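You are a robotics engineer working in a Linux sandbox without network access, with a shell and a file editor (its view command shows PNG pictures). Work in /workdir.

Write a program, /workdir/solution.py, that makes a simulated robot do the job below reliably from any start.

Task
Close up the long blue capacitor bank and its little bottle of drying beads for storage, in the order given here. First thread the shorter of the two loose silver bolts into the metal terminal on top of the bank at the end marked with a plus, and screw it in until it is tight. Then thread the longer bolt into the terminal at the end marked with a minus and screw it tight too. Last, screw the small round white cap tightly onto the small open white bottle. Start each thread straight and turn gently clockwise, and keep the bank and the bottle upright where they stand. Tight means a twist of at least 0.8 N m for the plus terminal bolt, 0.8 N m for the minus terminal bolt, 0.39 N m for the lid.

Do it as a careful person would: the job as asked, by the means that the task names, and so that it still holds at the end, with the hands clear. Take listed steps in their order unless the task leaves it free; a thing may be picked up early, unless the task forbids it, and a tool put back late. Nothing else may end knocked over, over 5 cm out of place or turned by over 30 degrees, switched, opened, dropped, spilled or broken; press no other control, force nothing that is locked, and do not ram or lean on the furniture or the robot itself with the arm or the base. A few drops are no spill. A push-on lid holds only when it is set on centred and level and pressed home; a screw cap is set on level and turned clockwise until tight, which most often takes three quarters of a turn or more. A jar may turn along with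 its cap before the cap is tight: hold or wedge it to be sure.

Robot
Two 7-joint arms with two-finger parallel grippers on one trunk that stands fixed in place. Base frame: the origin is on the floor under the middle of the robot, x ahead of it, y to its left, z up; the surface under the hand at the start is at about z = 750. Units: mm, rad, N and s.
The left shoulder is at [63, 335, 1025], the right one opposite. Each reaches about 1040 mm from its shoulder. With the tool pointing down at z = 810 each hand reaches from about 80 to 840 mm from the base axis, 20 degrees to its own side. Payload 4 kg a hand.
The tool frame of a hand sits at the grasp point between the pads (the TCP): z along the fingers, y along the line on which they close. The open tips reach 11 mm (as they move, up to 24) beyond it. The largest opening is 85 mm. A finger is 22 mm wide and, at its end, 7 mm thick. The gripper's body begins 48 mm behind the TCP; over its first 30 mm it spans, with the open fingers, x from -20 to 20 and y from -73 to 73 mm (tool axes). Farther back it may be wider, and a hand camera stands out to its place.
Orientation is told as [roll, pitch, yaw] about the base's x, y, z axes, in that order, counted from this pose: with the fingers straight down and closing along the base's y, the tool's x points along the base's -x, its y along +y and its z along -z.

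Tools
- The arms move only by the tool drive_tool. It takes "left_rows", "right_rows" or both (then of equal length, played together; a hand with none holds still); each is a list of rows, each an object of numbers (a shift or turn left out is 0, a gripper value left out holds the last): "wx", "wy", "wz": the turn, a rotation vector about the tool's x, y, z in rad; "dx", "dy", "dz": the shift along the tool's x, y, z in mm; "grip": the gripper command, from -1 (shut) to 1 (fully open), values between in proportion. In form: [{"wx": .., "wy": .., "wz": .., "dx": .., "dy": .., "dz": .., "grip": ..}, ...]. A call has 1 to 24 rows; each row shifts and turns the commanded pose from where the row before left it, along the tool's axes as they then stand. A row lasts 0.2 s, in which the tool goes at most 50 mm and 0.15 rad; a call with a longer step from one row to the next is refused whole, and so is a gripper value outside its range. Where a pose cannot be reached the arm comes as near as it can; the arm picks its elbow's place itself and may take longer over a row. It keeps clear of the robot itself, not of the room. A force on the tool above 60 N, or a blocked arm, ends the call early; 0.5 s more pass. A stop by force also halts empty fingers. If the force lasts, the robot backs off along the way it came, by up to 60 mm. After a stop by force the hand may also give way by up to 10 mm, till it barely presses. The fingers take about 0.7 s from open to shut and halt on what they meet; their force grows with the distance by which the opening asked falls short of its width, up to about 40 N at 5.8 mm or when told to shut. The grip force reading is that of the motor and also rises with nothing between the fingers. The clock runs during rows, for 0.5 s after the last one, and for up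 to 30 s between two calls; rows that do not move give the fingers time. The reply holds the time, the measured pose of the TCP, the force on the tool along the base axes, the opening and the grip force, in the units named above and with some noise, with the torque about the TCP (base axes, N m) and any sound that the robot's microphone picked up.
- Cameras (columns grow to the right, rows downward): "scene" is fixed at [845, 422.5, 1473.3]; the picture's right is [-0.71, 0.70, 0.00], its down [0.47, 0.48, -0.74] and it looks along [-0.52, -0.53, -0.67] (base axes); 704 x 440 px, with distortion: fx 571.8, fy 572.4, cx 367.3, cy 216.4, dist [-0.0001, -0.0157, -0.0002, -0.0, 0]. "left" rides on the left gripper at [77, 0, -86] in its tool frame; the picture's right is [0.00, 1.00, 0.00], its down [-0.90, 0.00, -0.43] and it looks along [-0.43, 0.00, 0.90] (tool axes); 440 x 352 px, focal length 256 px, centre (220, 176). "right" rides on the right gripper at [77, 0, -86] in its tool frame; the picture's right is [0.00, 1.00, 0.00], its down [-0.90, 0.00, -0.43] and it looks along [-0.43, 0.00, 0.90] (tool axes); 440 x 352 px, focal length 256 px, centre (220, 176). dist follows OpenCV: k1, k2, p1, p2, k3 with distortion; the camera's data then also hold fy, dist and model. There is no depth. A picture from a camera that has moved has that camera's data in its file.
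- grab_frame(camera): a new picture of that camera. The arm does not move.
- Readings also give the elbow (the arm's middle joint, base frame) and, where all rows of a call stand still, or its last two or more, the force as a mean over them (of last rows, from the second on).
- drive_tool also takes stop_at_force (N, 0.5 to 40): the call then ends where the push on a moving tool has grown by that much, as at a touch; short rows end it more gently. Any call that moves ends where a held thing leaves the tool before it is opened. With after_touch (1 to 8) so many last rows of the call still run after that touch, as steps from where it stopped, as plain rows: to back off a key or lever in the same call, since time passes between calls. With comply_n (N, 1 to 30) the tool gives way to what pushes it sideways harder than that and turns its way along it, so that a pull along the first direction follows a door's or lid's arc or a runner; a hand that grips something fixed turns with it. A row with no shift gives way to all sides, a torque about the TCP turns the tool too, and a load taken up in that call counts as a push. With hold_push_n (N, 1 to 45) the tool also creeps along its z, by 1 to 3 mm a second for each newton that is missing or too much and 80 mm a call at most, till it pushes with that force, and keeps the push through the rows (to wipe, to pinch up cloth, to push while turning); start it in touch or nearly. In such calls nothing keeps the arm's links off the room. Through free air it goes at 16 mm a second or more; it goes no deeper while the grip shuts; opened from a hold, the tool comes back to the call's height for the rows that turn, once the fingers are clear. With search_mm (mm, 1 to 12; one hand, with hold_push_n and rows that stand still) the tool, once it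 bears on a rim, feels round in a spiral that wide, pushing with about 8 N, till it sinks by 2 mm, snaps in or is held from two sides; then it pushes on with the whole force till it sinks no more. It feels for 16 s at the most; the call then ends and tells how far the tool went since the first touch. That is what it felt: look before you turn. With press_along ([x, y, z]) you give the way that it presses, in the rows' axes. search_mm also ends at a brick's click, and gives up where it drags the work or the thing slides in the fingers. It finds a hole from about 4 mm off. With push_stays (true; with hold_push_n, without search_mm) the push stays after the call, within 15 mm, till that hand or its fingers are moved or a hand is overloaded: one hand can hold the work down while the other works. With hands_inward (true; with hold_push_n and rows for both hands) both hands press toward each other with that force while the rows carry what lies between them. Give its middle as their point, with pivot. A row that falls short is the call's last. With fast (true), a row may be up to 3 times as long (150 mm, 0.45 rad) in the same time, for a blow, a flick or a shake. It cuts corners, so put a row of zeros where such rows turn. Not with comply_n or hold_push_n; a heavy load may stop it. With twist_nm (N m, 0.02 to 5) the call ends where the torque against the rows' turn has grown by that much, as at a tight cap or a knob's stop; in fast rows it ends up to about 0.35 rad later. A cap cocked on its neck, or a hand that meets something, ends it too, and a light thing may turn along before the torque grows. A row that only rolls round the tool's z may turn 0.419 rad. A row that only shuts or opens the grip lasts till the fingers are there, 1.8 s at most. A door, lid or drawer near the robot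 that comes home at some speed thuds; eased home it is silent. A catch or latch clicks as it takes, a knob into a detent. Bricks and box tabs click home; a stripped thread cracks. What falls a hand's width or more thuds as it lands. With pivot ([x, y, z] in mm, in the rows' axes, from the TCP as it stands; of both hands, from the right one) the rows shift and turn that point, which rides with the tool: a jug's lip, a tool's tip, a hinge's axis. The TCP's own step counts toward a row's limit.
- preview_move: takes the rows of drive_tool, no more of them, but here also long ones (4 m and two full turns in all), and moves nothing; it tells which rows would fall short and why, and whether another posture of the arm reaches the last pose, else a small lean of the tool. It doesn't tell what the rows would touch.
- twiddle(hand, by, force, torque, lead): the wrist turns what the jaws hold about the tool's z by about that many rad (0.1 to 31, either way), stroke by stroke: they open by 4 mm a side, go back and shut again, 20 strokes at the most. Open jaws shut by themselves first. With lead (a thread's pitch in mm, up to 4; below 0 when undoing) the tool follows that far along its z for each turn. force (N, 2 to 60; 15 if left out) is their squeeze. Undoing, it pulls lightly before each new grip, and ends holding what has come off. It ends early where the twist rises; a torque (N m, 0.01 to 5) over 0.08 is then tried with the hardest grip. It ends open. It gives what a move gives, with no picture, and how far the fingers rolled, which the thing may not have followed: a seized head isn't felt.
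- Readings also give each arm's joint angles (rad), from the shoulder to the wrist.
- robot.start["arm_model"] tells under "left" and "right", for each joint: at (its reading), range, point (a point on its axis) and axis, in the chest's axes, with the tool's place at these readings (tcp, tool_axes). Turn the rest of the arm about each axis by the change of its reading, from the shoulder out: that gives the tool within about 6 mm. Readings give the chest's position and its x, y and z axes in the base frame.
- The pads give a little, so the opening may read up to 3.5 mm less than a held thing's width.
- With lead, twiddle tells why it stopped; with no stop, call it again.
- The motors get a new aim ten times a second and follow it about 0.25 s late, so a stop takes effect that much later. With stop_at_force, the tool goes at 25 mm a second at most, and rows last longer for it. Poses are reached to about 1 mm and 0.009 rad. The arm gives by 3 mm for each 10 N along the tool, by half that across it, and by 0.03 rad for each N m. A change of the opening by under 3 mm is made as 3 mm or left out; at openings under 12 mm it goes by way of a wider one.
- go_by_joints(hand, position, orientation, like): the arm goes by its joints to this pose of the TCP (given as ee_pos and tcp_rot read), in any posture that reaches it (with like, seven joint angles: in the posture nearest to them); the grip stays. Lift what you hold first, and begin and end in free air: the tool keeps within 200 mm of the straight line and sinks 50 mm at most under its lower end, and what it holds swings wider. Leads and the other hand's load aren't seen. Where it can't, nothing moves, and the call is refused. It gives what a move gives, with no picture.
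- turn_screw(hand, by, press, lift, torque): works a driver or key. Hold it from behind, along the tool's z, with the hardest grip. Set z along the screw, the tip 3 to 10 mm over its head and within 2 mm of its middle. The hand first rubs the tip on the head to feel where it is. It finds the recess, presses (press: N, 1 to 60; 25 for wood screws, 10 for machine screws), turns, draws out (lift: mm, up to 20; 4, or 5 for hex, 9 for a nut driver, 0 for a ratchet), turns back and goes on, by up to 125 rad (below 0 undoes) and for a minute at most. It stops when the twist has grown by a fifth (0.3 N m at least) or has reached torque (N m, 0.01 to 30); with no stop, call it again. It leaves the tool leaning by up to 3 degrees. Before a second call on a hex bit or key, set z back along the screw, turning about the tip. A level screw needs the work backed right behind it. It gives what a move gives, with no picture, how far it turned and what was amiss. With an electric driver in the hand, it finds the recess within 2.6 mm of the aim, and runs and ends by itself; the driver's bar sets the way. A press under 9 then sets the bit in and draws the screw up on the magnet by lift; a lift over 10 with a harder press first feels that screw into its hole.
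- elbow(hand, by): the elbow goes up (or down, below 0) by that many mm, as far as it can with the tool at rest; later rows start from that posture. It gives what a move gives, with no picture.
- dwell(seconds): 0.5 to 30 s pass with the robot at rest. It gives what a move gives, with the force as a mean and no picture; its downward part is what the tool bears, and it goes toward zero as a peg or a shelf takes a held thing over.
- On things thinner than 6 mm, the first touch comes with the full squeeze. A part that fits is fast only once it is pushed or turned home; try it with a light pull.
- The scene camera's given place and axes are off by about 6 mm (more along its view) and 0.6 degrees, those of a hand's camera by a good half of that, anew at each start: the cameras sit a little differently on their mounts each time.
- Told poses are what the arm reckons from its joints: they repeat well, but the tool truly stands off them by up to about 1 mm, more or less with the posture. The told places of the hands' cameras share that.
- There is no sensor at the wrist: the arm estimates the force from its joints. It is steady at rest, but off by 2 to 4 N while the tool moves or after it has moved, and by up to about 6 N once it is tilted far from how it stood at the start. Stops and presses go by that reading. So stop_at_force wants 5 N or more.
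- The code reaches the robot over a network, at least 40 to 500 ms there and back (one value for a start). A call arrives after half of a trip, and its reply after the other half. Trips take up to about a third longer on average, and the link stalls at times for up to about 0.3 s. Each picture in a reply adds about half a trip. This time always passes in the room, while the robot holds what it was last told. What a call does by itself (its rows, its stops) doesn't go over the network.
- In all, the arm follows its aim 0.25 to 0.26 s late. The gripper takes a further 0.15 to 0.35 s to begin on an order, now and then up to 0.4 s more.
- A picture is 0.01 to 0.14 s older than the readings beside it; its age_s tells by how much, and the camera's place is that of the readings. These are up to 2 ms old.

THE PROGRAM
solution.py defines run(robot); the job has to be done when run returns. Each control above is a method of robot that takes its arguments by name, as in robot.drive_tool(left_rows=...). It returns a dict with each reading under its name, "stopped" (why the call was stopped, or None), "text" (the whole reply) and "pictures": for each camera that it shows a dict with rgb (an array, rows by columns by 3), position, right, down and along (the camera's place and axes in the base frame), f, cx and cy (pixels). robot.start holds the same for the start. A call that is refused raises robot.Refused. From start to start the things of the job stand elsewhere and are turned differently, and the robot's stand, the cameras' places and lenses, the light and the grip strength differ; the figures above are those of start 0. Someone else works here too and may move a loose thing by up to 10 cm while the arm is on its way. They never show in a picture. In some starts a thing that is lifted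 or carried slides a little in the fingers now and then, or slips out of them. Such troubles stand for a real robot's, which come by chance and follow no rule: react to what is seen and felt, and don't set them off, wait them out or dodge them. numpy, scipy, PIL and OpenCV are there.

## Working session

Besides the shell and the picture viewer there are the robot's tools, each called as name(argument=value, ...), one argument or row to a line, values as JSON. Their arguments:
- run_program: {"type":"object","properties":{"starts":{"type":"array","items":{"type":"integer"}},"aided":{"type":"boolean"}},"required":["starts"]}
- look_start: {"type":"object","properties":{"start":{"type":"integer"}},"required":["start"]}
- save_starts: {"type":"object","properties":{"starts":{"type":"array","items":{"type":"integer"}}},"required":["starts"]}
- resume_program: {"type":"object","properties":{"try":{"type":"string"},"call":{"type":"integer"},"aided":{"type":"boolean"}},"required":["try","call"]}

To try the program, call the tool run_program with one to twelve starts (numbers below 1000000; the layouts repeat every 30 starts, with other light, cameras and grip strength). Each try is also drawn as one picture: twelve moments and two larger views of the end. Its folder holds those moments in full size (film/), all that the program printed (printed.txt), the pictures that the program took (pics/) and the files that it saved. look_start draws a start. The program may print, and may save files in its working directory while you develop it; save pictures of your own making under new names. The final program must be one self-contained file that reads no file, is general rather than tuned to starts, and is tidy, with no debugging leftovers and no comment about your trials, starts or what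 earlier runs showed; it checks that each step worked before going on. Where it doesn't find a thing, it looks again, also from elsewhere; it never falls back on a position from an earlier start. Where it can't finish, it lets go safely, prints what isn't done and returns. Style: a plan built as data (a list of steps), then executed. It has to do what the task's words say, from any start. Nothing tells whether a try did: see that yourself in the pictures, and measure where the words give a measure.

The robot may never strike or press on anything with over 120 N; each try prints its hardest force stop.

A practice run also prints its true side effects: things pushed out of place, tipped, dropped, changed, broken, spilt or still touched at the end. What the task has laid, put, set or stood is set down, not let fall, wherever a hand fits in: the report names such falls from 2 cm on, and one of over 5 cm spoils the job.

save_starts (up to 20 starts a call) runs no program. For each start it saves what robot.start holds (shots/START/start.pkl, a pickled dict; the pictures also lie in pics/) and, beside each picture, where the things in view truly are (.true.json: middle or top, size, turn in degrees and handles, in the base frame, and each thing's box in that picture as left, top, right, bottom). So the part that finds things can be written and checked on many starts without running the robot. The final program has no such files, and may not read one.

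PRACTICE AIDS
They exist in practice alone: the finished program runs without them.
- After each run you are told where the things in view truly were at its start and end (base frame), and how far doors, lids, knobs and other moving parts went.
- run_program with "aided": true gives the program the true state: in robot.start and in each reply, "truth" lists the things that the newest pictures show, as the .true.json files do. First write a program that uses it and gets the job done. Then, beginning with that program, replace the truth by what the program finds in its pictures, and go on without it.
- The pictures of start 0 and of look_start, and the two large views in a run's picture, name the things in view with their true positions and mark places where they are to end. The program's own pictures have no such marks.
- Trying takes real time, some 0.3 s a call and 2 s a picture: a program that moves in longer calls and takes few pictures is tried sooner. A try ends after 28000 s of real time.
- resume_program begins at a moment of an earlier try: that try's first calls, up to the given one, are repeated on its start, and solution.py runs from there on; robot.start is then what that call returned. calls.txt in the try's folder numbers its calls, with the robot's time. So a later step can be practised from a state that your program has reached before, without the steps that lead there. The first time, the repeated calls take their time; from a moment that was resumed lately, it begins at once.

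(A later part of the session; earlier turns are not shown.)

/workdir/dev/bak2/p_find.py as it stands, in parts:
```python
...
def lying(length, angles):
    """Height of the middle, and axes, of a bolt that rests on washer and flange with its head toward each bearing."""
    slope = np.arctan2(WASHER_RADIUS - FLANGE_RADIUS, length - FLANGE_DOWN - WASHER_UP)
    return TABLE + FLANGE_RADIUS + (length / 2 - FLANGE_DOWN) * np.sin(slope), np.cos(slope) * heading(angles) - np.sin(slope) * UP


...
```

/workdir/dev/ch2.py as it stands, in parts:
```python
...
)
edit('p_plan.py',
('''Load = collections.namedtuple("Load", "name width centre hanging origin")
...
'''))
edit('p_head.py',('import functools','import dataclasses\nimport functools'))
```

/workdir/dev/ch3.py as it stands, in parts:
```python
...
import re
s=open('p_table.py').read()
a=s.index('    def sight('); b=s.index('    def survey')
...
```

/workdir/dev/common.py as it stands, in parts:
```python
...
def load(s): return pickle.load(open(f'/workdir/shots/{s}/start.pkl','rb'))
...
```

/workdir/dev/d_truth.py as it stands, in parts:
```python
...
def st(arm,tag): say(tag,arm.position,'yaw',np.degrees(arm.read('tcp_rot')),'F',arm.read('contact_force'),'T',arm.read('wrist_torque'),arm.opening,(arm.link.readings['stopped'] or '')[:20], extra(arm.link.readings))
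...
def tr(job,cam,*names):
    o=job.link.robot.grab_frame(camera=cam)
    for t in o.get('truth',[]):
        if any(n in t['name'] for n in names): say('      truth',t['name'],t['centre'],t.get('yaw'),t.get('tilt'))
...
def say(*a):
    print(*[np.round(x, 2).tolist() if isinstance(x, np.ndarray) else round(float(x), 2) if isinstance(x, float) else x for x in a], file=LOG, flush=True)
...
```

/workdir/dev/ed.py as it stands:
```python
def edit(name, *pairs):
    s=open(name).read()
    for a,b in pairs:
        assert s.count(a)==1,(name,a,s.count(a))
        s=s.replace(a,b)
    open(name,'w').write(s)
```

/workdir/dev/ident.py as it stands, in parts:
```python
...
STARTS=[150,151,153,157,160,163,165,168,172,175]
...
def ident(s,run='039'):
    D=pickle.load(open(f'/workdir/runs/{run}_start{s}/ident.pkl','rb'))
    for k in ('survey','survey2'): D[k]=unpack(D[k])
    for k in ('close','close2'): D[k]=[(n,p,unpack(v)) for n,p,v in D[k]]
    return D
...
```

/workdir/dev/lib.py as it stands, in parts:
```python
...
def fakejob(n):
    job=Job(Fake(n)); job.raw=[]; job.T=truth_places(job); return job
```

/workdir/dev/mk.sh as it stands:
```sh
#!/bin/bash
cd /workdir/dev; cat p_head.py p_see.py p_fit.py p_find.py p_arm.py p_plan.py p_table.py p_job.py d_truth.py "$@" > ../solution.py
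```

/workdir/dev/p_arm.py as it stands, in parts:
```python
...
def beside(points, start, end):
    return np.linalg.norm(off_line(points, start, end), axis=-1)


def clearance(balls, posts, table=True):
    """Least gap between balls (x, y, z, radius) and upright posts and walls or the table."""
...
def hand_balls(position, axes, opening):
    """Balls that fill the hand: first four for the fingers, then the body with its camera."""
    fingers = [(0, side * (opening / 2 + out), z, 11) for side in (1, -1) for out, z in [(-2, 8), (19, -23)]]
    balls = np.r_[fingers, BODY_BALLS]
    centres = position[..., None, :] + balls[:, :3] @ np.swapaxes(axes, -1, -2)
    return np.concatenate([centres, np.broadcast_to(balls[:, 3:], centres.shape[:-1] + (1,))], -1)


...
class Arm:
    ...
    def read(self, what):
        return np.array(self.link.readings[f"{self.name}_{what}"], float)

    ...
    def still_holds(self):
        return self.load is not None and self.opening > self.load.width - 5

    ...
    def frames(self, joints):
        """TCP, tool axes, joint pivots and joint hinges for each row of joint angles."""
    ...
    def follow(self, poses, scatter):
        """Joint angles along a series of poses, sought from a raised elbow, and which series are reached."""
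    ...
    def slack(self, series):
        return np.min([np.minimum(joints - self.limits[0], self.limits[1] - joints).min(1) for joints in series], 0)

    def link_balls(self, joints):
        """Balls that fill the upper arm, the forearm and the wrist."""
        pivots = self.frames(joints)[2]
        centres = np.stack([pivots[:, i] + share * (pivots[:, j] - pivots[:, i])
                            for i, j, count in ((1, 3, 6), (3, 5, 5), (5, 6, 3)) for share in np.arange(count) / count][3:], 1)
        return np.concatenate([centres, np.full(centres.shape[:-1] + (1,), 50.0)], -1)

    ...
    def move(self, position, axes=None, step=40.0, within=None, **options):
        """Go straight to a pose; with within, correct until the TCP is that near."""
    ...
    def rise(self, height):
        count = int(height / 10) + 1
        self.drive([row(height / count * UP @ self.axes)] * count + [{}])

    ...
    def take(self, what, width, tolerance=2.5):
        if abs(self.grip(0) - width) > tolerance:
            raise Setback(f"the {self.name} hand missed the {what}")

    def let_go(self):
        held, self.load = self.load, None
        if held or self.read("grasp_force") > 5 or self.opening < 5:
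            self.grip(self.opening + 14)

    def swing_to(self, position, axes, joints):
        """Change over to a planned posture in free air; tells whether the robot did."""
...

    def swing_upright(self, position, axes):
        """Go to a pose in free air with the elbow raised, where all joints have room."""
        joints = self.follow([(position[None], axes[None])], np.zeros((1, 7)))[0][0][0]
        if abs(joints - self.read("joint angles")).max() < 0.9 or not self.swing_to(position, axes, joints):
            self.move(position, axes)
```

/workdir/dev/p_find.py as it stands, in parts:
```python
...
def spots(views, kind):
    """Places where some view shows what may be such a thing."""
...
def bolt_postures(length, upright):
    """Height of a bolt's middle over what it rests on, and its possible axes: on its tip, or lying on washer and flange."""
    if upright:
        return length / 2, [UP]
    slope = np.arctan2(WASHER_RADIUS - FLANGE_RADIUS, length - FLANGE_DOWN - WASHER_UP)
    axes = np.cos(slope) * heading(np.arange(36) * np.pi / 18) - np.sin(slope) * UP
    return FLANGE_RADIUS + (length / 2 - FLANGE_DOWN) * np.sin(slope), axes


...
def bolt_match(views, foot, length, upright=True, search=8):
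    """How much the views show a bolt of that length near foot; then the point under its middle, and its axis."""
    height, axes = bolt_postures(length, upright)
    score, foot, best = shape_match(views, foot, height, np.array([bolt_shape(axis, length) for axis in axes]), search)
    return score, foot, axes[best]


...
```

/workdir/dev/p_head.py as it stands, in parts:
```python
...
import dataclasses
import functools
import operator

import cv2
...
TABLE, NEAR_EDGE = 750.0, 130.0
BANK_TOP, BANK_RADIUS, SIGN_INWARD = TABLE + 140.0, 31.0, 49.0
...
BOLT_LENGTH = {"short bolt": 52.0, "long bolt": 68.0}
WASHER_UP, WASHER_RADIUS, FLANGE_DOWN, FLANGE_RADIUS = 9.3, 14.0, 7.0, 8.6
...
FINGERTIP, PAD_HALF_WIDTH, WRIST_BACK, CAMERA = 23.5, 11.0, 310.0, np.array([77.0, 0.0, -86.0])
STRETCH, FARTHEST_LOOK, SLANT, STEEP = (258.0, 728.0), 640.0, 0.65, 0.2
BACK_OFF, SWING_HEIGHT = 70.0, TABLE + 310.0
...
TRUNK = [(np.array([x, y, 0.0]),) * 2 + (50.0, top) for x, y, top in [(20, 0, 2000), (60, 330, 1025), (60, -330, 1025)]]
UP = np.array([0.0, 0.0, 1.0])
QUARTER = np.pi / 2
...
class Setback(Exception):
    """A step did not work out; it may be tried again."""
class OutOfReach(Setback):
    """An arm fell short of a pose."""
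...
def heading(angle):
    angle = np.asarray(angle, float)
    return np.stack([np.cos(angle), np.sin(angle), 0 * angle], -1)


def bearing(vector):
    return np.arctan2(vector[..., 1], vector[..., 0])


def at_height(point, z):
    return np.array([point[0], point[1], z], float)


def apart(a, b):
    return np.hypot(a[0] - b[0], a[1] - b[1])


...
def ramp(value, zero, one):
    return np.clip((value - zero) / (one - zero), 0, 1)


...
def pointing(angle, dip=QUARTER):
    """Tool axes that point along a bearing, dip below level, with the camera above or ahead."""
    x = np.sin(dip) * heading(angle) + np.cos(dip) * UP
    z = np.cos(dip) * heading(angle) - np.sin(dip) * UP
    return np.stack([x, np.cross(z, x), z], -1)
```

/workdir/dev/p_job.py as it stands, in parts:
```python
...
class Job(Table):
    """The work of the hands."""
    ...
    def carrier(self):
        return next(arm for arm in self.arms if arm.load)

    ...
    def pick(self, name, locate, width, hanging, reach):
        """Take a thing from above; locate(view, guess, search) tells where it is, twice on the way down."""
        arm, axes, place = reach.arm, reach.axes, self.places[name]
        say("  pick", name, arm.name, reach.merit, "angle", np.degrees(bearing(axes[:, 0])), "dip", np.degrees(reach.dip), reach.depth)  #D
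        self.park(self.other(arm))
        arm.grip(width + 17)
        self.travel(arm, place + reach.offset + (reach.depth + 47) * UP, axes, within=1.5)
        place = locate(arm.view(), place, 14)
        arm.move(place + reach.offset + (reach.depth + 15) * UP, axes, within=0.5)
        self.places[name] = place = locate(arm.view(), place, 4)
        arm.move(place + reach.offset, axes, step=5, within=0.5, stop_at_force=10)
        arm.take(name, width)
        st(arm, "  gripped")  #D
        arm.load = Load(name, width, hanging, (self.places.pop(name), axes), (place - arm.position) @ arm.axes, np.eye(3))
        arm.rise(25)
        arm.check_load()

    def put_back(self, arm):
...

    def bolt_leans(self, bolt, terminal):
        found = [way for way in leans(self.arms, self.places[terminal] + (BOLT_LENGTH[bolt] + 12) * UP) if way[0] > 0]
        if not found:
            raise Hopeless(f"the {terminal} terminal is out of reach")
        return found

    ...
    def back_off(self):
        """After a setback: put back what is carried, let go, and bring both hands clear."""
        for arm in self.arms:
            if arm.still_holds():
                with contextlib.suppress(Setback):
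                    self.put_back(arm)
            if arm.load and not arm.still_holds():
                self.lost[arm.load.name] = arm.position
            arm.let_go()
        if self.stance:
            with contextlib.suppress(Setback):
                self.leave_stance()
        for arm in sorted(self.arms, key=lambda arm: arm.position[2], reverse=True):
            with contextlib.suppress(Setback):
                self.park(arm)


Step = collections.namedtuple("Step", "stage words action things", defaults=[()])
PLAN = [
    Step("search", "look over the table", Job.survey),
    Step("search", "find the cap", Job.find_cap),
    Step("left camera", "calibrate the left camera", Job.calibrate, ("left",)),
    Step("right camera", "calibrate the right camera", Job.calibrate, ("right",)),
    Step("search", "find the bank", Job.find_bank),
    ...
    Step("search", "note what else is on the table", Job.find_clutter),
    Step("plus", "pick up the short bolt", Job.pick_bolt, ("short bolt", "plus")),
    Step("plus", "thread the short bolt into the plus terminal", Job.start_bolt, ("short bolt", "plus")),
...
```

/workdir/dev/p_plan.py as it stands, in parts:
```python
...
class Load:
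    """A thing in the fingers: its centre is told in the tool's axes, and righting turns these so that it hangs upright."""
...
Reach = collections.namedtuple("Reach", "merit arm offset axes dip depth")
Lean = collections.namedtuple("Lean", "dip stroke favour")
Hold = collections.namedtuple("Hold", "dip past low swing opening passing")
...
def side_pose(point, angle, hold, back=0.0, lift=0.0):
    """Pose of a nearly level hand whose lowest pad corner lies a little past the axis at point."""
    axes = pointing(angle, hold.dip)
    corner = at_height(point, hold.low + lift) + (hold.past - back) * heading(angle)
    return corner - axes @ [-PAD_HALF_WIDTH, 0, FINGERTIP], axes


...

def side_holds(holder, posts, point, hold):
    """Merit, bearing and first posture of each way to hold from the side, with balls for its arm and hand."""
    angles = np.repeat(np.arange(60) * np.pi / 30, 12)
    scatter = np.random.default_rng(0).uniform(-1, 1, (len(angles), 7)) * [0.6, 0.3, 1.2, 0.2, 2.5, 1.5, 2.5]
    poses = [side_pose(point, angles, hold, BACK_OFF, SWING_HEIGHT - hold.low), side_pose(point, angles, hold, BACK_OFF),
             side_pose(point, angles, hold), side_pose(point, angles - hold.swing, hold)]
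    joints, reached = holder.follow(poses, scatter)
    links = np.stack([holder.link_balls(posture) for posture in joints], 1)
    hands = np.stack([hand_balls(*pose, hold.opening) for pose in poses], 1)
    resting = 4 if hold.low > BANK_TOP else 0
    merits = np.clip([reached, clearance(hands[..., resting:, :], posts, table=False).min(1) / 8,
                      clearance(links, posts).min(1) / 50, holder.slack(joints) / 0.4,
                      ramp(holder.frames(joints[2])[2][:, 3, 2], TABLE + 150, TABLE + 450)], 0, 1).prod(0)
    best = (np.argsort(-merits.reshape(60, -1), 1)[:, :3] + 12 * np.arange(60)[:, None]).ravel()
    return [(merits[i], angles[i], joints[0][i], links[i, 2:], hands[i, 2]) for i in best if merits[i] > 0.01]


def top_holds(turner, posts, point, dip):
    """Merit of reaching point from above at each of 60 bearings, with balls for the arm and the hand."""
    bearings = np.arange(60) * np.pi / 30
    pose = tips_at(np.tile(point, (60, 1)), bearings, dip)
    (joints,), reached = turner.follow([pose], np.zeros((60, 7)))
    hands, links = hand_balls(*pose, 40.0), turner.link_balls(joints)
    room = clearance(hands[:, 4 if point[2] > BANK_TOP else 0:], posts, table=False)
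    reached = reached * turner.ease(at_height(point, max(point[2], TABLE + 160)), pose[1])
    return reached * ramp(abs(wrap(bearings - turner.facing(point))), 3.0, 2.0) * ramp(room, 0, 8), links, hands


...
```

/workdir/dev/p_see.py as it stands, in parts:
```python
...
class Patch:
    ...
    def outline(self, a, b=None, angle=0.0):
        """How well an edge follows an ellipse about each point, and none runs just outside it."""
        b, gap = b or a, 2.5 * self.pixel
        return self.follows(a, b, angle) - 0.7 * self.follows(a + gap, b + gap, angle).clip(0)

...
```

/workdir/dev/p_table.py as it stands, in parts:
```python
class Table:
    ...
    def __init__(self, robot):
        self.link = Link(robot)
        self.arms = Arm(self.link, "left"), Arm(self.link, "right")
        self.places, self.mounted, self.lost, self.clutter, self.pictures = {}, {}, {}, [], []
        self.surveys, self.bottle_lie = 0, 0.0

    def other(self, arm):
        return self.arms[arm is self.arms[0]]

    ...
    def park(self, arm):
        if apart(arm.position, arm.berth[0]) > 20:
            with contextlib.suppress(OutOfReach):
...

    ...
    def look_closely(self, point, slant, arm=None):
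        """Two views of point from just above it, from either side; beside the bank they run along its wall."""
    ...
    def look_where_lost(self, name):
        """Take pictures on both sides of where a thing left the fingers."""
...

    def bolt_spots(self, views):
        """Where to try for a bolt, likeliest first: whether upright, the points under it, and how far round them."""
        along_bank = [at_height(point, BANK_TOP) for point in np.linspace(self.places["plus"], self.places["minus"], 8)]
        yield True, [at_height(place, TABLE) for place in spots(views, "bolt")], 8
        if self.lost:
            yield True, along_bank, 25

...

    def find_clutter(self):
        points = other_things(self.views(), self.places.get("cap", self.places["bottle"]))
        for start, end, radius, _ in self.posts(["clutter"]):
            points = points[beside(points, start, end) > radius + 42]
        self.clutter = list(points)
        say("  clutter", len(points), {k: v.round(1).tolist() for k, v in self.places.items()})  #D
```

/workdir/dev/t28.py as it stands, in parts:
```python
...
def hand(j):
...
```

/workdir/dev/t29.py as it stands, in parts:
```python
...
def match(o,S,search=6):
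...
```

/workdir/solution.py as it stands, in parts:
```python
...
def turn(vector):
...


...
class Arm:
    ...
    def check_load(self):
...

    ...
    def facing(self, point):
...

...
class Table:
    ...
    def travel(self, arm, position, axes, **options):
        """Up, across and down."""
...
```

```bash
cd /workdir/dev; mkdir -p bak4; cp p_*.py bak4/; python - <<'E'
from ed import edit
s=open('p_plan.py').read()
a=s.index("def side_holds"); b=s.index("def top_holds")
s=s[:a]+'''def postures(arm, posts, poses, opening, resting=0):
    """Merit of each series of poses from a posture of its own; then that posture, and balls for the arm and the hand."""
    scatter = np.random.default_rng(0).uniform(-1, 1, (len(poses[0][0]), 7)) * [0.6, 0.3, 1.2, 0.2, 2.5, 1.5, 2.5]
    joints, reached = arm.follow(poses, scatter)
    links = np.stack([arm.link_balls(posture) for posture in joints], 1)
    hands = np.stack([hand_balls(*pose, opening) for pose in poses], 1)
    merits = np.clip([reached, clearance(hands[..., resting:, :], posts, table=False).min(1) / 8,
                      clearance(links, posts).min(1) / 50, arm.slack(joints) / 0.4,
                      ramp(arm.frames(joints[2])[2][:, 3, 2], TABLE + 150, TABLE + 450)], 0, 1).prod(0)
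    return merits, joints[0], links, hands


def slanted_reach(arm, posts, point, grip, angles, dip):
    """Merit, first posture and pose of the best way to bring the tool's point grip to point, at a dip and one of the bearings."""
    axes = pointing(np.resize(angles, 360), dip)
    position = point - axes @ grip
    poses = [(position + (SWING_HEIGHT - position[0, 2]) * UP, axes), (position - 40 * axes[..., 2], axes), (position, axes)]
    merits, joints, _, _ = postures(arm, posts, poses, 36.0)
    best = merits.argmax()
    return merits[best], joints[best], position[best], axes[best]


def side_holds(holder, posts, point, hold):
    """Merit, bearing and first posture of each way to hold from the side, with balls for its arm and hand."""
    angles = np.repeat(np.arange(60) * np.pi / 30, 12)
    poses = [side_pose(point, angles, hold, BACK_OFF, SWING_HEIGHT - hold.low), side_pose(point, angles, hold, BACK_OFF),
             side_pose(point, angles, hold), side_pose(point, angles - hold.swing, hold)]
    merits, joints, links, hands = postures(holder, posts, poses, hold.opening, resting=4 if hold.low > BANK_TOP else 0)
    best = (np.argsort(-merits.reshape(60, -1), 1)[:, :3] + 12 * np.arange(60)[:, None]).ravel()
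    return [(merits[i], angles[i], joints[i], links[i, 2:], hands[i, 2]) for i in best if merits[i] > 0.01]


'''+s[b:]
open('p_plan.py','w').write(s)
E
cat ident.py | head -40; grep -n "def bolt_postures" p_*.py; grep -n "def bolt_match" p_*.py
```

```text
from lib import *
STARTS=[150,151,153,157,160,163,165,168,172,175]
def unpack(L):
    out=[]
    for p,e in L:
        p=dict(p); p['rgb']=cv2.imdecode(p['png'],1); out.append(View(p,e))
    return out
def ident(s,run='039'):
    D=pickle.load(open(f'/workdir/runs/{run}_start{s}/ident.pkl','rb'))
    for k in ('survey','survey2'): D[k]=unpack(D[k])
    for k in ('close','close2'): D[k]=[(n,p,unpack(v)) for n,p,v in D[k]]
    return D
if __name__=='__main__':
    caps,bolts=[],[]
    for s in STARTS:
        D=ident(s)
        for n,p,vs in D['close2']:
            t=D['T2'][{'cap':'lid','short bolt':'plus terminal bolt','long bolt':'minus terminal bolt'}[n]]
            p=np.array(t['centre'])
            if n=='cap' and s!=150:
                best=min([v for v in D['survey2'] if v.sees(p,10)],key=lambda v:apart(v.place,p))
                col=np.vstack([cv2.resize(Patch(v,at_height(p,762),30,0.5).rgb.astype(np.uint8),(150,150)) for v in [best]+vs[:1]])
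                cv2.putText(col,f"{s} {t['tilt']}",(2,12),0,0.45,(0,255,0)); caps.append(col)
            elif n!='cap' and (t['tilt']>20 or p[2]>850):
                im=cv2.resize(Patch(vs[0],p,55,0.7).rgb.astype(np.uint8),(150,150)); cv2.putText(im,f"{s} {n[0]}",(2,12),0,0.45,(0,255,0)); bolts.append(im)
    W=7
    pad=lambda L:np.hstack(L+[L[0]*0]*(W-len(L)))
    cv2.imwrite('/tmp/a.png',np.vstack([pad(caps),pad(bolts[:W]),pad(bolts[W:])])[...,::-1])
p_find.py:44:def bolt_postures(length, upright):
p_find.py:93:def bolt_match(views, foot, length, upright=True, search=8):
```

```bash
cd /workdir/dev; grep -n "^def \|^class " p_plan.py; grep -n "turn_about\|thread_holds\|catch_thread" p_*.py; python ident.py; cat lib.py | head -30
```

```text
3:class Load:
33:def side_pose(point, angle, hold, back=0.0, lift=0.0):
40:def tips_at(point, angle, dip=QUARTER):
46:def gap_between(balls, others):
51:def reach_down(arm, posts, place, rise, depth, dip, opening):
65:def leans(arms, point):
71:def gateway(turner, point, angle, height, obstacles):
82:def postures(arm, posts, poses, opening, resting=0):
94:def slanted_reach(arm, posts, point, grip, angles, dip):
104:def side_holds(holder, posts, point, hold):
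114:def top_holds(turner, posts, point, dip):
125:def stances(arms, posts, point, hold, turnings, liking=np.ones_like):
p_arm.py:198:    def turn_about(self, point, angle, sink=0.0, **options):
p_job.py:122:                turned = arm.turn_about(hole + offset, stroke, hold_push_n=6, press_along=(-UP @ arm.axes).tolist())
p_job.py:123:                if self.thread_holds(arm):
p_job.py:130:    def thread_holds(self, arm):
p_job.py:157:            turned = arm.turn_about(hole, stroke, PITCH * stroke / (2 * np.pi))
import sys; sys.path.insert(0,'/workdir/dev')
from common import *
for _f in 'p_head p_see p_fit p_find p_arm p_plan p_table p_job d_truth'.split(): exec(compile(open(f'/workdir/dev/{_f}.py').read(),_f+'.py','exec'))
class Fake:
    def __init__(s,n): s.start=load(n); s.start['truth']=list(truth(n).values())
def fakejob(n):
    job=Job(Fake(n)); job.raw=[]; job.T=truth_places(job); return job
```

View /tmp/a.png

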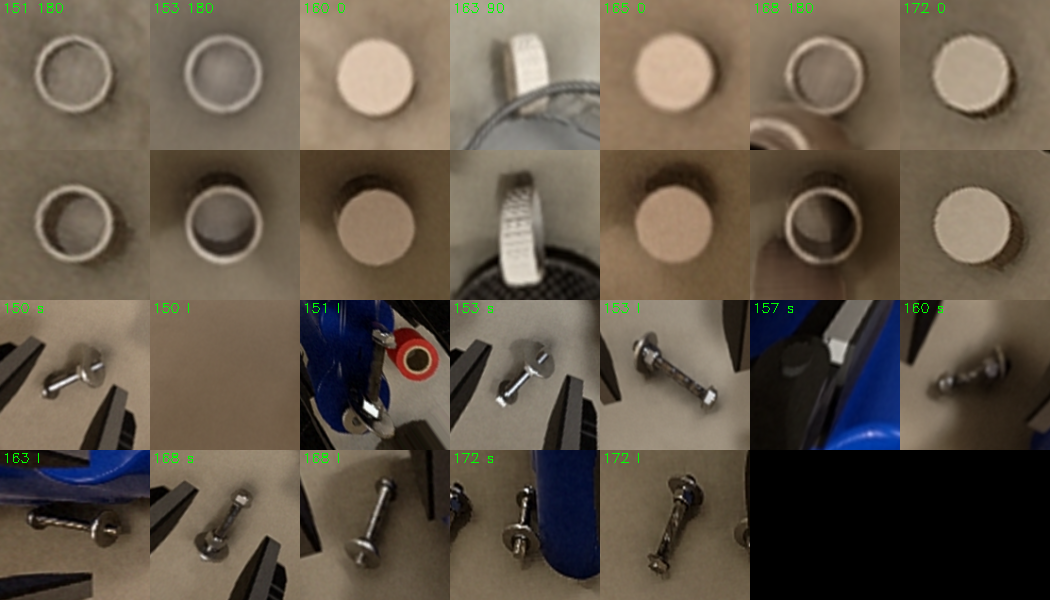

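```bash
cd /workdir/dev; python - <<'E'
from ed import edit
edit('p_find.py',("def bolt_postures(length, upright):","def bolt_postures(length, upright, count):"),
("heading(np.arange(36) * np.pi / 18)","heading(np.arange(count) * 2 * np.pi / count)"),
("height, axes = bolt_postures(length, upright)","height, axes = bolt_postures(length, upright, 24 if search > 20 else 120)"),
("""    \"\"\"How much the views show a bolt of that length near foot; then the point under its middle, and its axis.\"\"\"""",
"""    \"\"\"How much the views show a bolt of that length near foot; then the point under its middle, and its axis.\"\"\""""))
s=open('p_table.py').read()
a=s.index("    def bolt_spots"); b=s.index("    def find_clutter")
s=s[:a]+'''    def bolt_spots(self, views, bolt):
        """Where to try for a bolt, likeliest first: whether upright, the points under it, and how far round them."""
        yield True, [at_height(place, TABLE) for place in spots(views, "bolt")], 8
        if bolt in self.homes:
            yield True, [at_height(point, BANK_TOP) for point in np.linspace(self.places["plus"], self.places["minus"], 8)], 25
            yield False, [np.array([x, y, TABLE]) for x in range(200, 900, 120) for y in range(-540, 700, 120)], 60

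    def find_bolt(self, bolt):
        """Find a bolt by its outline, and make sure from close by that it is not the one of the other length."""
        if bolt in self.mounted:
            return
        self.places.pop(bolt, None)
        self.lying.pop(bolt, None)
        self.look_where_lost(bolt)
        views, length = self.views(), BOLT_LENGTH[bolt]
        taken = [self.places[self.mounted.get(name, name)] for name in ("cap", "bottle", *self.mounted)]
        for upright, feet, search in self.bolt_spots(views, bolt):
            found = sorted((bolt_match(views, foot, length, upright, search) for foot in feet), key=by_score, reverse=True)
            for score, foot, _ in [match for match in found if all(apart(match[1], place) > 22 for place in taken)][:3]:
                if score > 0.11:
                    close = self.look_closely(foot, SLANT if upright else STEEP)
                    matches = {name: bolt_match(close, foot, size, upright, 10) for name, size in BOLT_LENGTH.items()}
                    say("  " + bolt, upright, score, foot, {k: round(float(v[0]), 2) for k, v in matches.items()})  #D
                    score, foot, axis = matches.pop(bolt)
                    if score > max(0.26 if upright else 0.2, 0.06 + matches.popitem()[1][0]):
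                        self.places[bolt] = foot + WASHER_UP * UP
                        self.lost.pop(bolt, None)
                        if not upright:
                            self.lying[bolt] = axis
                        return
        raise Setback(f"the {bolt} is not to be seen")

'''+s[b:]
s=s.replace("""        self.places, self.mounted, self.lost, self.clutter, self.pictures = {}, {}, {}, [], []
        self.surveys, self.bottle_lie = 0, 0.0""","""        self.places, self.mounted, self.homes, self.lost, self.lying = {}, {}, {}, {}, {}
        self.clutter, self.pictures, self.surveys, self.bottle_lie = [], [], 0, 0.0""")
open('p_table.py','w').write(s)
E
cat > t32.py <<'E'
from ident import *
import time, multiprocessing as mp
NAMES={'short bolt':'plus terminal bolt','long bolt':'minus terminal bolt'}
def one(s):
    D=ident(s); out=[]
    for n,tn in NAMES.items():
        t=D['T2'].get(tn)
        if not t: continue
        p=np.array(t['centre']); L=BOLT_LENGTH[n]; vs=D['survey2']; t0=time.time()
        if 700<p[2]<850 and t['tilt']>20:
            found=sorted((bolt_match(vs,np.array([x,y,TABLE]),L,False,60) for x in range(200,900,120) for y in range(-540,700,120)),key=by_score,reverse=True)
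            close=[v for m,_,v in D['close2'] if m==n][0]; t1=time.time()
            c=[bolt_match(close,at_height(p,TABLE),l,False,10) for l in (52,68)]
            out.append(f"{s} {n[0]} {p.round()} yaw {t['yaw']} tilt {t['tilt']} {[(round(float(a),2),int(apart(b,p))) for a,b,_ in found[:4]]} t {t1-t0:.0f} {time.time()-t1:.0f} close {[(round(float(a),2),(b-p)[:2].round(1).tolist(),round(float(np.degrees(bearing(x))))) for a,b,x in c]}")
    return out
if __name__=='__main__':
    for o in mp.Pool(4).imap(one,STARTS): print(*o,sep='\n')
E
nproc; time python t32.py
```

```text
2
150 s [ 410. -131.  762.] yaw 58.0 tilt 98 [(0.37, 1), (0.17, 448), (0.17, 115), (0.16, 270)] t 16 2 close [(0.34, [-1.0, 0.7], 153), (0.17, [-6.5, 5.5], 147)]
150 l [382.  74. 761.] yaw 84.0 tilt 95 [(0.19, 192), (0.19, 242), (0.19, 414), (0.18, 225)] t 18 2 close [(0.04, [-1.8, 5.7], 18), (0.05, [-5.7, -1.2], -111)]

153 s [ 468. -179.  762.] yaw 34.0 tilt 98 [(0.35, 1), (0.18, 222), (0.15, 425), (0.15, 343)] t 15 2 close [(0.38, [-0.5, -0.2], 132), (0.19, [-5.6, 4.2], 132)]
153 l [532.  26. 761.] yaw 129.0 tilt 95 [(0.36, 0), (0.19, 218), (0.18, 211), (0.18, 170)] t 18 2 close [(0.18, [-6.4, -5.0], 33), (0.34, [0.9, 0.7], 33)]
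157 s [517. -97. 762.] yaw -128.0 tilt 99 [(0.2, 335), (0.16, 685), (0.14, 253), (0.13, 30)] t 15 2 close [(0.13, [2.7, -1.1], -30), (0.1, [6.3, 8.8], -54)]
160 s [ 516. -242.  762.] yaw 36.0 tilt 98 [(0.21, 0), (0.18, 181), (0.18, 353), (0.17, 458)] t 15 2 close [(0.24, [-0.6, 0.0], 168), (0.09, [-8.1, 2.0], -24)]
163 l [ 507. -134.  761.] yaw -79.0 tilt 95 [(0.22, 351), (0.18, 149), (0.15, 134), (0.15, 688)] t 18 2 close [(0.12, [6.7, 3.1], 177), (0.24, [0.5, -1.0], -171)]

168 s [ 411. -103.  762.] yaw 25.0 tilt 98 [(0.39, 0), (0.18, 438), (0.15, 346), (0.15, 103)] t 16 2 close [(0.46, [0.8, -0.8], -57), (0.22, [5.3, -6.7], -57)]
168 l [ 498. -170.  761.] yaw -168.0 tilt 95 [(0.27, 0), (0.19, 226), (0.19, 102), (0.18, 245)] t 10 1 close [(0.22, [-1.9, 7.7], -72), (0.37, [0.5, -0.4], -72)]
172 s [374.  19. 762.] yaw -168.0 tilt 99 [(0.16, 361), (0.14, 167), (0.14, 628), (0.13, 64)] t 8 1 close [(0.27, [0.1, -3.6], -84), (0.13, [-1.3, -8.8], -87)]
172 l [314.  24. 761.] yaw -8.0 tilt 95 [(0.19, 2), (0.19, 410), (0.19, 156), (0.18, 208)] t 8 1 close [(0.2, [1.6, -6.6], 114), (0.35, [-0.7, 1.4], 111)]

real	0m57.644s
user	1m41.795s
sys	0m2.615s
```

```bash
cd /workdir/dev; python - <<'E'
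from ed import edit
edit('p_job.py',("""        arm.load = Load(name, width, hanging, (self.places.pop(name), axes), (place - arm.position) @ arm.axes, np.eye(3))
""","""        self.homes.setdefault(name, place)
        arm.load = Load(name, width, hanging, (self.places.pop(name), axes), (place - arm.position) @ arm.axes, np.eye(3))
"""),
("""    def bolt_leans(self""","""    def stand_bolt(self, bolt):
        \"\"\"Take a lying bolt by its flange with the hand slanted over its head, and stand it where it stood at first.\"\"\"
        if bolt not in self.lying:
            return
        axis, home, length = self.lying.pop(bolt), self.homes[bolt], BOLT_LENGTH[bolt]
        flange = at_height(self.places[bolt] + (length / 2 - FLANGE_DOWN) * axis, TABLE + FLANGE_RADIUS)
        span, ways = length - FLANGE_DOWN - WASHER_UP, []
        for arm, slant, (ignored, liking) in itertools.product(self.arms, (0.62, 0.42), [([], 1.0), (["clutter"], 0.1)]):
            posts, grip = self.posts([bolt, *ignored]) + TRUNK, np.array([4.0, 0.0, FINGERTIP - 7 * (1 - np.sin(slant)) / np.cos(slant)])
            taking = slanted_reach(arm, posts, flange, grip, bearing(axis), QUARTER + slant)
            standing = slanted_reach(arm, posts, home + span * UP, grip, np.arange(24) * np.pi / 12, slant + np.arcsin(axis[2]))
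            ways.append((liking * slant * taking.merit * standing.merit, arm, grip, taking, standing))
        merit, arm, grip, taking, standing = max(ways, key=by_score)
        say("  stand", merit, arm.name, grip, flange, np.degrees(bearing(axis)), taking.joints, standing.joints, np.degrees(bearing(standing.axes[:, 2])))  #D
        if not merit:
            raise Setback(f"there is no room to take the lying {bolt}")
        for each in (self.other(arm), arm):
            self.park(each)
        arm.grip(34)
        arm.swing_above(taking)
        arm.move(taking.position + 15 * UP, taking.axes, within=0.7, stop_at_force=15)
        arm.move(taking.position, taking.axes, step=5, within=0.5, stop_at_force=10)
        arm.take(bolt, 2 * FLANGE_RADIUS)
        st(arm, "  gripped")  #D
        arm.load = Load(bolt, 2 * FLANGE_RADIUS, length, (home, standing.axes), grip - span * UP @ standing.axes, np.eye(3))
        del self.places[bolt]
        arm.rise(25)
        tr(self, arm.name, "terminal bolt")  #D
        arm.move(at_height(arm.position, SWING_HEIGHT))
        arm.swing_above(standing)
        tr(self, arm.name, "terminal bolt")  #D
        self.put_back(arm)
        st(arm, "  stood")  #D
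        tr(self, arm.name, "terminal bolt")  #D
        arm.let_go()
        self.places[bolt] = home
        arm.move(arm.position - 40 * arm.axes[:, 2])
        tr(self, arm.name, "terminal bolt")  #D
        arm.move(at_height(arm.position, SWING_HEIGHT))
        arm.swing_upright(*arm.berth)

    def bolt_leans(self"""),
("""            if arm.load and not arm.still_holds():
                self.lost[arm.load.name] = arm.position
""","""            if arm.load:
                self.lost[arm.load.name] = arm.position
"""),
("""    Step("plus", "pick up the short bolt",""","""    Step("search", "stand the short bolt up if it lies", Job.stand_bolt, ("short bolt",)),
    Step("search", "stand the long bolt up if it lies", Job.stand_bolt, ("long bolt",)),
    Step("plus", "pick up the short bolt","""))
edit('p_plan.py',("""    return merits[best], joints[best], position[best], axes[best]""","""    return Slant(merits[best], joints[best], position[best], axes[best])"""),
("""Lean = collections""","""Slant = collections.namedtuple("Slant", "merit joints position axes")
Lean = collections"""),
("\"\"\"Merit, first posture and pose of the best way to bring the tool's point grip to point, at a dip and one of the bearings.\"\"\"",
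 "\"\"\"The best way to bring the tool's point grip down to point, at a dip and at one of the bearings.\"\"\""))
edit('p_arm.py',("""    def swing_upright(self""","""    def swing_above(self, way):
        if not self.swing_to(at_height(way.position, SWING_HEIGHT), way.axes, way.joints):
            raise OutOfReach(f"the {self.name} arm cannot take the planned posture")

    def swing_upright(self"""))
edit('p_head.py',("import functools\n","import functools\nimport itertools\n"))
E
cat > t33.py <<'E'
from lib import *
import time
rng=np.random.default_rng(1)
for n in (0,1,3,5,7,13):
    job=fakejob(n); job.clutter=[]
    for k in range(5):
        bolt='short bolt' if k%2 else 'long bolt'; length=BOLT_LENGTH[bolt]
        P=dict(job.places); home=P[bolt]
        while True:
            p=home+np.r_[rng.uniform(-80,250),rng.uniform(-200,250),0]
            if clearance(np.array([[*p,45]]),job.posts([bolt]),False)>0: break
        axis=bolt_postures(length,False,120)[1][rng.integers(120)]
        flange=at_height(p+(length/2-7)*axis,TABLE+8.6); span=length-16.3; out=[]; t0=time.time()
        for arm in job.arms:
            for slant in (0.62,0.42):
                posts,grip=job.posts([bolt])+TRUNK,np.array([4.0,0,FINGERTIP-7*(1-np.sin(slant))/np.cos(slant)])
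                a=slanted_reach(arm,posts,flange,grip,bearing(axis),QUARTER+slant); b=slanted_reach(arm,posts,home+span*UP,grip,np.arange(24)*np.pi/12,slant+np.arcsin(axis[2]))
                out.append('%.2f/%.2f'%(a.merit,b.merit))
        print(n,p[:2].round(),round(np.degrees(bearing(axis))),'bank',round(float(beside(p,P['plus'],P['minus']))),*out,'%.0fs'%(time.time()-t0))
E
python t33.py
```

```text
0 [469. 258.] 12 bank 158 0.00/1.00 0.01/1.00 0.00/1.00 0.00/0.67 1s
0 [440.  42.] 51 bank 103 0.00/0.24 0.00/0.08 0.00/1.00 0.00/0.87 1s
0 [435.  77.] 30 bank 99 0.00/1.00 0.00/1.00 0.00/1.00 0.00/0.67 1s
0 [ 400. -126.] 9 bank 182 0.00/0.24 0.00/0.08 0.00/1.00 0.00/0.87 1s
0 [344.  11.] -36 bank 203 0.00/1.00 0.20/1.00 0.76/1.00 1.00/0.67 1s
1 [624. 263.] 72 bank 230 0.35/0.43 0.62/0.16 0.00/0.21 0.00/0.02 1s
1 [539. -86.] -30 bank 80 0.00/0.24 0.00/0.08 0.00/0.73 0.17/0.36 1s
1 [353. 266.] 99 bank 179 0.51/0.43 0.41/0.16 0.00/0.21 0.00/0.02 1s
1 [313. -92.] -48 bank 146 0.00/0.24 0.00/0.08 0.00/0.73 0.00/0.36 1s
1 [321. 119.] 165 bank 128 0.00/0.43 0.00/0.16 0.64/0.21 1.00/0.02 1s
3 [518.  10.] -9 bank 161 0.00/1.00 0.00/1.00 0.00/1.00 0.00/0.52 1s
3 [575. -26.] -90 bank 97 0.00/0.97 0.00/0.52 0.00/1.00 0.00/0.85 1s
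3 [632. 168.] -60 bank 138 0.00/1.00 0.00/1.00 0.00/1.00 0.00/0.52 1s
3 [ 506. -257.] -45 bank 109 0.00/0.97 0.00/0.52 0.00/1.00 0.00/0.85 1s
3 [352.  71.] 90 bank 337 0.47/1.00 0.59/1.00 0.00/1.00 0.00/0.52 1s
5 [516. 214.] -102 bank 183 0.00/1.00 0.00/1.00 0.00/0.12 0.00/0.00 1s
5 [ 300. -163.] 123 bank 125 0.70/0.13 1.00/0.08 1.00/0.17 0.79/0.00 1s
5 [389.  45.] -39 bank 120 0.00/1.00 0.00/1.00 0.00/0.12 0.00/0.00 1s
5 [258. -77.] 162 bank 196 0.00/0.13 0.00/0.08 0.00/0.17 0.00/0.00 1s
5 [523. 178.] -30 bank 148 0.00/1.00 0.00/1.00 0.00/0.12 0.00/0.00 1s
7 [ 574. -242.] -84 bank 80 0.00/1.00 0.00/1.00 1.00/0.64 1.00/0.30 1s
7 [ 354. -261.] -63 bank 84 0.00/0.00 0.00/0.00 1.00/1.00 1.00/0.85 1s
7 [359. -92.] 180 bank 85 0.73/1.00 1.00/1.00 0.08/0.64 0.35/0.30 1s
7 [ 567. -276.] 0 bank 114 0.00/0.00 0.00/0.00 0.00/1.00 0.00/0.85 1s
7 [424. -81.] 171 bank 91 1.00/1.00 0.79/1.00 0.65/0.64 0.70/0.30 1s
13 [450. -56.] -123 bank 123 0.00/1.00 0.00/1.00 0.00/0.49 0.00/0.00 1s
13 [ 420. -278.] -156 bank 100 0.00/0.00 0.00/0.00 0.00/1.00 0.00/0.80 1s
13 [403. -60.] 132 bank 118 0.00/1.00 0.00/1.00 0.00/0.49 0.00/0.00 1s
13 [497. -67.] -9 bank 113 0.00/0.00 0.00/0.00 0.00/1.00 0.00/0.80 1s
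13 [ 465. -285.] -114 bank 106 0.00/1.00 0.00/1.00 0.94/0.49 0.97/0.00 1s
```

```bash
cd /workdir/dev; python - <<'E'
from ed import edit
s=open('p_job.py').read()
a=s.index("    def stand_bolt"); b=s.index("    def bolt_leans")
s=s[:a]+'''    def bolt_moves(self, bolt, arm, posts):
        """Merit, pick and set-down of the ways to bring a lying bolt home: upright, or lying so that it can be tipped up next."""
        axis, home, length = self.lying[bolt], self.homes[bolt], BOLT_LENGTH[bolt]
        to_flange, round_about = length / 2 - FLANGE_DOWN, np.arange(24) * np.pi / 12
        middle = at_height(self.places[bolt], TABLE + FLANGE_RADIUS - to_flange * axis[2])
        for slant in (0.62, 0.42, 0.0):
            dip = slant + np.arcsin(axis[2])
            centre = [4, 0, FINGERTIP - 7 * (1 - np.sin(slant)) / np.cos(slant)] - to_flange * UP @ pointing(0.0, dip)
            taking = slanted_reach(arm, posts, middle, centre, bearing(axis), QUARTER + slant)
            if slant:
                placing = slanted_reach(arm, posts, at_height(home, TABLE + length / 2), centre, round_about, dip)
            else:
                handy = slanted_reach(arm, posts, at_height(home, middle[2]), centre, round_about, QUARTER + 0.62)
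                placing = slanted_reach(arm, posts, at_height(home, middle[2]), centre, bearing(handy.axes[:, 0]), QUARTER)
            yield (slant + 0.03) * taking.merit * placing.merit, arm, taking, placing, slant > 0

    def stand_bolt(self, bolt):
        """Stand a bolt that has fallen over where it stood at first."""
        for _ in range(3):
            if bolt not in self.lying:
                return
            ways = [(liking * merit, *way) for ignored, liking in [([bolt], 1.0), ([bolt, "clutter"], 0.02)] for arm in self.arms
                    for merit, *way in self.bolt_moves(bolt, arm, self.posts(ignored) + TRUNK)]
            merit, arm, taking, placing, upright = max(ways, key=by_score)
            say("  stand", merit, arm.name, upright, taking.point, np.degrees(bearing(self.lying[bolt])), taking.joints, placing.joints, np.degrees(bearing(placing.axes[:, 0])))  #D
            if not merit:
                raise Setback(f"there is no room to take the lying {bolt}")
            self.carry_over(arm, bolt, 2 * FLANGE_RADIUS, taking, placing)
            if not self.bolt_at(bolt, at_height(placing.point, TABLE), upright):
                raise Setback(f"the {bolt} did not stay as it was set down")
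        raise Setback(f"the {bolt} cannot be stood up")

    def carry_over(self, arm, name, width, taking, placing):
        """Take a thing in one posture of the arm and set it down in another."""
        self.park(self.other(arm))
        self.park(arm)
        arm.grip(width + 17)
        arm.swing_above(taking)
        arm.move(taking.position + 25 * UP, taking.axes, within=0.7, stop_at_force=15)
        arm.move(taking.position, taking.axes, step=5, within=0.5, stop_at_force=10)
        arm.take(name, width)
        st(arm, "  gripped")  #D
        arm.load = Load(name, width, 60.0, (placing.point, placing.axes), (taking.point - arm.position) @ arm.axes, np.eye(3))
        arm.rise(25)
        tr(self, arm.name, "terminal bolt", "lid")  #D
        arm.move(at_height(arm.position, SWING_HEIGHT))
        arm.swing_above(placing)
        tr(self, arm.name, "terminal bolt", "lid")  #D
        self.put_back(arm)
        st(arm, "  set down")  #D
        tr(self, arm.name, "terminal bolt", "lid")  #D
        arm.let_go()
        arm.move(arm.position - 40 * arm.axes[:, 2])
        tr(self, arm.name, "terminal bolt", "lid")  #D
        arm.move(at_height(arm.position, SWING_HEIGHT))
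        arm.swing_upright(*arm.berth)

'''+s[b:]
open('p_job.py','w').write(s)
s=open('p_table.py').read()
a=s.index("    def find_bolt"); b=s.index("    def find_clutter")
s=s[:a]+'''    def find_bolt(self, bolt):
        """Find a bolt by its outline."""
        if bolt in self.mounted:
            return
        self.places.pop(bolt, None)
        self.look_where_lost(bolt)
        views = self.views()
        taken = [self.places[self.mounted.get(name, name)] for name in ("cap", "bottle", *self.mounted)]
        for upright, feet, search in self.bolt_spots(views, bolt):
            found = sorted((bolt_match(views, foot, BOLT_LENGTH[bolt], upright, search) for foot in feet), key=by_score, reverse=True)
            for score, foot, _ in [match for match in found if all(apart(match[1], place) > 22 for place in taken)][:3]:
                say("  try", bolt, upright, score, foot)  #D
                if score > 0.11 and self.bolt_at(bolt, foot, upright):
                    return
        raise Setback(f"the {bolt} is not to be seen")

    def bolt_at(self, bolt, foot, upright):
        """Look from close by whether this bolt, not the one of the other length, is at foot; if so, note where and how."""
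        views = self.look_closely(foot, SLANT if upright else STEEP)
        matches = {name: bolt_match(views, foot, length, upright, 8 if upright else 14) for name, length in BOLT_LENGTH.items()}
        say("  " + bolt, upright, foot, {k: round(float(v[0]), 2) for k, v in matches.items()})  #D
        score, foot, axis = matches.pop(bolt)
        if score < max(0.26 if upright else 0.2, 0.06 + matches.popitem()[1][0]):
            return False
        self.places[bolt], self.lying[bolt] = foot + WASHER_UP * UP, axis
        self.lost.pop(bolt, None)
        if upright:
            del self.lying[bolt]
        return True

'''+s[b:]
open('p_table.py','w').write(s)
edit('p_plan.py',('"merit joints position axes"','"merit point joints position axes"'),("Slant(merits[best], joints[best]","Slant(merits[best], point, joints[best]"),
("def slanted_reach(arm, posts, point, grip, angles, dip):","def slanted_reach(arm, posts, point, held, angles, dip):"),("position = point - axes @ grip","position = point - axes @ held"),
("the tool's point grip down to point","a point that is told in the tool's axes as held down to point"))
E
cat > t33.py <<'E'
from lib import *
import time
rng=np.random.default_rng(1)
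for n in (0,1,3,5,7,13):
    job=fakejob(n); job.clutter=[]; P=dict(job.places); job.homes=dict(P)
    for k in range(5):
        bolt='short bolt' if k%2 else 'long bolt'; length=BOLT_LENGTH[bolt]; job.places=dict(P); home=P[bolt]
        while True:
            p=home+np.r_[rng.uniform(-80,250),rng.uniform(-200,250),0]
            if clearance(np.array([[*p,45]]),job.posts([bolt]),False)>0: break
        axis=bolt_postures(length,False,120)[1][rng.integers(120)]; job.places[bolt]=p; job.lying[bolt]=axis; out=[]
        for _ in range(3):
            m,arm,a,b,up=max([w for arm in job.arms for w in job.bolt_moves(bolt,arm,job.posts([bolt])+TRUNK)],key=by_score)
            out.append('%s %s %.3f'%(arm.name[0],'UP' if up else 'lay',m))
            if up or not m: break
            job.places[bolt]=b.point; job.lying[bolt]=b.axes@(axis@a.axes)
        print(n,p[:2].round(),round(np.degrees(bearing(axis))),'bank',round(float(beside(p,P['plus'],P['minus']))),out)
E
python t33.py
```

```text
0 [469. 258.] 12 bank 158 ['l lay 0.029', 'l UP 0.650']
0 [440.  42.] 51 bank 103 ['l UP 0.000']
0 [435.  77.] 30 bank 99 ['l UP 0.000']
0 [ 400. -126.] 9 bank 182 ['l lay 0.030', 'r UP 0.516']
0 [344.  11.] -36 bank 203 ['r UP 0.497']
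1 [624. 263.] 72 bank 230 ['l UP 0.097']
1 [539. -86.] -30 bank 80 ['r UP 0.027']
1 [353. 266.] 99 bank 179 ['l UP 0.141']
1 [313. -92.] -48 bank 146 ['l lay 0.030', 'r UP 0.376']
1 [321. 119.] 165 bank 128 ['r UP 0.086']
3 [518.  10.] -9 bank 161 ['l lay 0.014', 'l UP 0.650']
3 [575. -26.] -90 bank 97 ['l UP 0.000']
3 [632. 168.] -60 bank 138 ['l UP 0.000']
3 [ 506. -257.] -45 bank 109 ['r lay 0.030', 'r UP 0.650']
3 [352.  71.] 90 bank 337 ['l UP 0.305']
5 [516. 214.] -102 bank 183 ['l lay 0.030', 'l UP 0.650']
5 [ 300. -163.] 123 bank 125 ['r UP 0.111']
5 [389.  45.] -39 bank 120 ['l UP 0.000']
5 [258. -77.] 162 bank 196 ['l lay 0.030', 'l UP 0.080']
5 [523. 178.] -30 bank 148 ['l lay 0.030', 'l UP 0.650']
7 [ 574. -242.] -84 bank 80 ['r UP 0.416']
7 [ 354. -261.] -63 bank 84 ['r UP 0.650']
7 [359. -92.] 180 bank 85 ['l UP 0.473']
7 [ 567. -276.] 0 bank 114 ['l UP 0.000']
7 [424. -81.] 171 bank 91 ['l UP 0.650']
13 [450. -56.] -123 bank 123 ['l UP 0.000']
13 [ 420. -278.] -156 bank 100 ['r lay 0.019', 'r UP 0.650']
13 [403. -60.] 132 bank 118 ['l UP 0.000']
13 [497. -67.] -9 bank 113 ['r lay 0.023', 'r UP 0.650']
13 [ 465. -285.] -114 bank 106 ['r UP 0.301']
```

```bash
cd /workdir/dev; python - <<'E'
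from ed import edit
edit('p_job.py',("""        for slant in (0.62, 0.42, 0.0):
            dip = slant + np.arcsin(axis[2])
            centre = [4, 0, FINGERTIP - 7 * (1 - np.sin(slant)) / np.cos(slant)] - to_flange * UP @ pointing(0.0, dip)
            taking = slanted_reach(arm, posts, middle, centre, bearing(axis), QUARTER + slant)
""","""        for slant, side in [(0.62, 1), (0.42, 1), (0.0, 1), (0.0, -1)]:
            dip = slant + np.arcsin(axis[2])
            centre = [4, 0, FINGERTIP - 7 * (1 - np.sin(slant)) / np.cos(slant)] - to_flange * UP @ pointing(0.0, dip)
            taking = slanted_reach(arm, posts, middle, centre * [side, 1, 1], bearing(side * axis), QUARTER + slant)
"""),
("""                placing = slanted_reach(arm, posts, at_height(home, middle[2]), centre, bearing(handy.axes[:, 0]), QUARTER)
""","""                placing = slanted_reach(arm, posts, handy.point, centre * [side, 1, 1], bearing(side * handy.axes[:, 0]), QUARTER)
"""))
E
python t33.py | grep -c "0.000"
cat > e48.py <<'E'

_start=Job.start_bolt; _done=set()
def _spill(self,bolt,term):
    """practice: lay the bolt down on purpose, by opening the slanted hand just over the table"""
    if bolt not in _done and bolt not in self.mounted:
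        _done.add(bolt); arm=self.carrier(); rng=np.random.default_rng(int(abs(self.places['plus'][0])*10)+len(bolt))
        home=self.homes[bolt]
        for _ in range(200):
            p=home+np.r_[rng.uniform(-40,120),rng.uniform(-100,100),0]
            if clearance(np.array([[*p,75]]),self.posts(),False)>0: break
        ax=pointing(arm.facing(p)+rng.uniform(-2.5,2.5),np.arcsin(-arm.axes[2,2]))
        ax=ax@turn(np.array([0,rng.choice([-1,1])*0.45,0]))
        with contextlib.suppress(OutOfReach): self.travel(arm,p+12*UP-ax@arm.load.centre,ax)
        arm.grip(60); arm.rise(60); arm.grip(0); say('LAID',p); tr(self,arm.name,term+' terminal bolt'); arm.check_load()
    _start(self,bolt,term)
PLAN[:]=[s._replace(action=_spill) if s.action is _start else s for s in PLAN]
E
./mk.sh e48.py; python -c "import ast;ast.parse(open('../solution.py').read())"
```

```text
5
```

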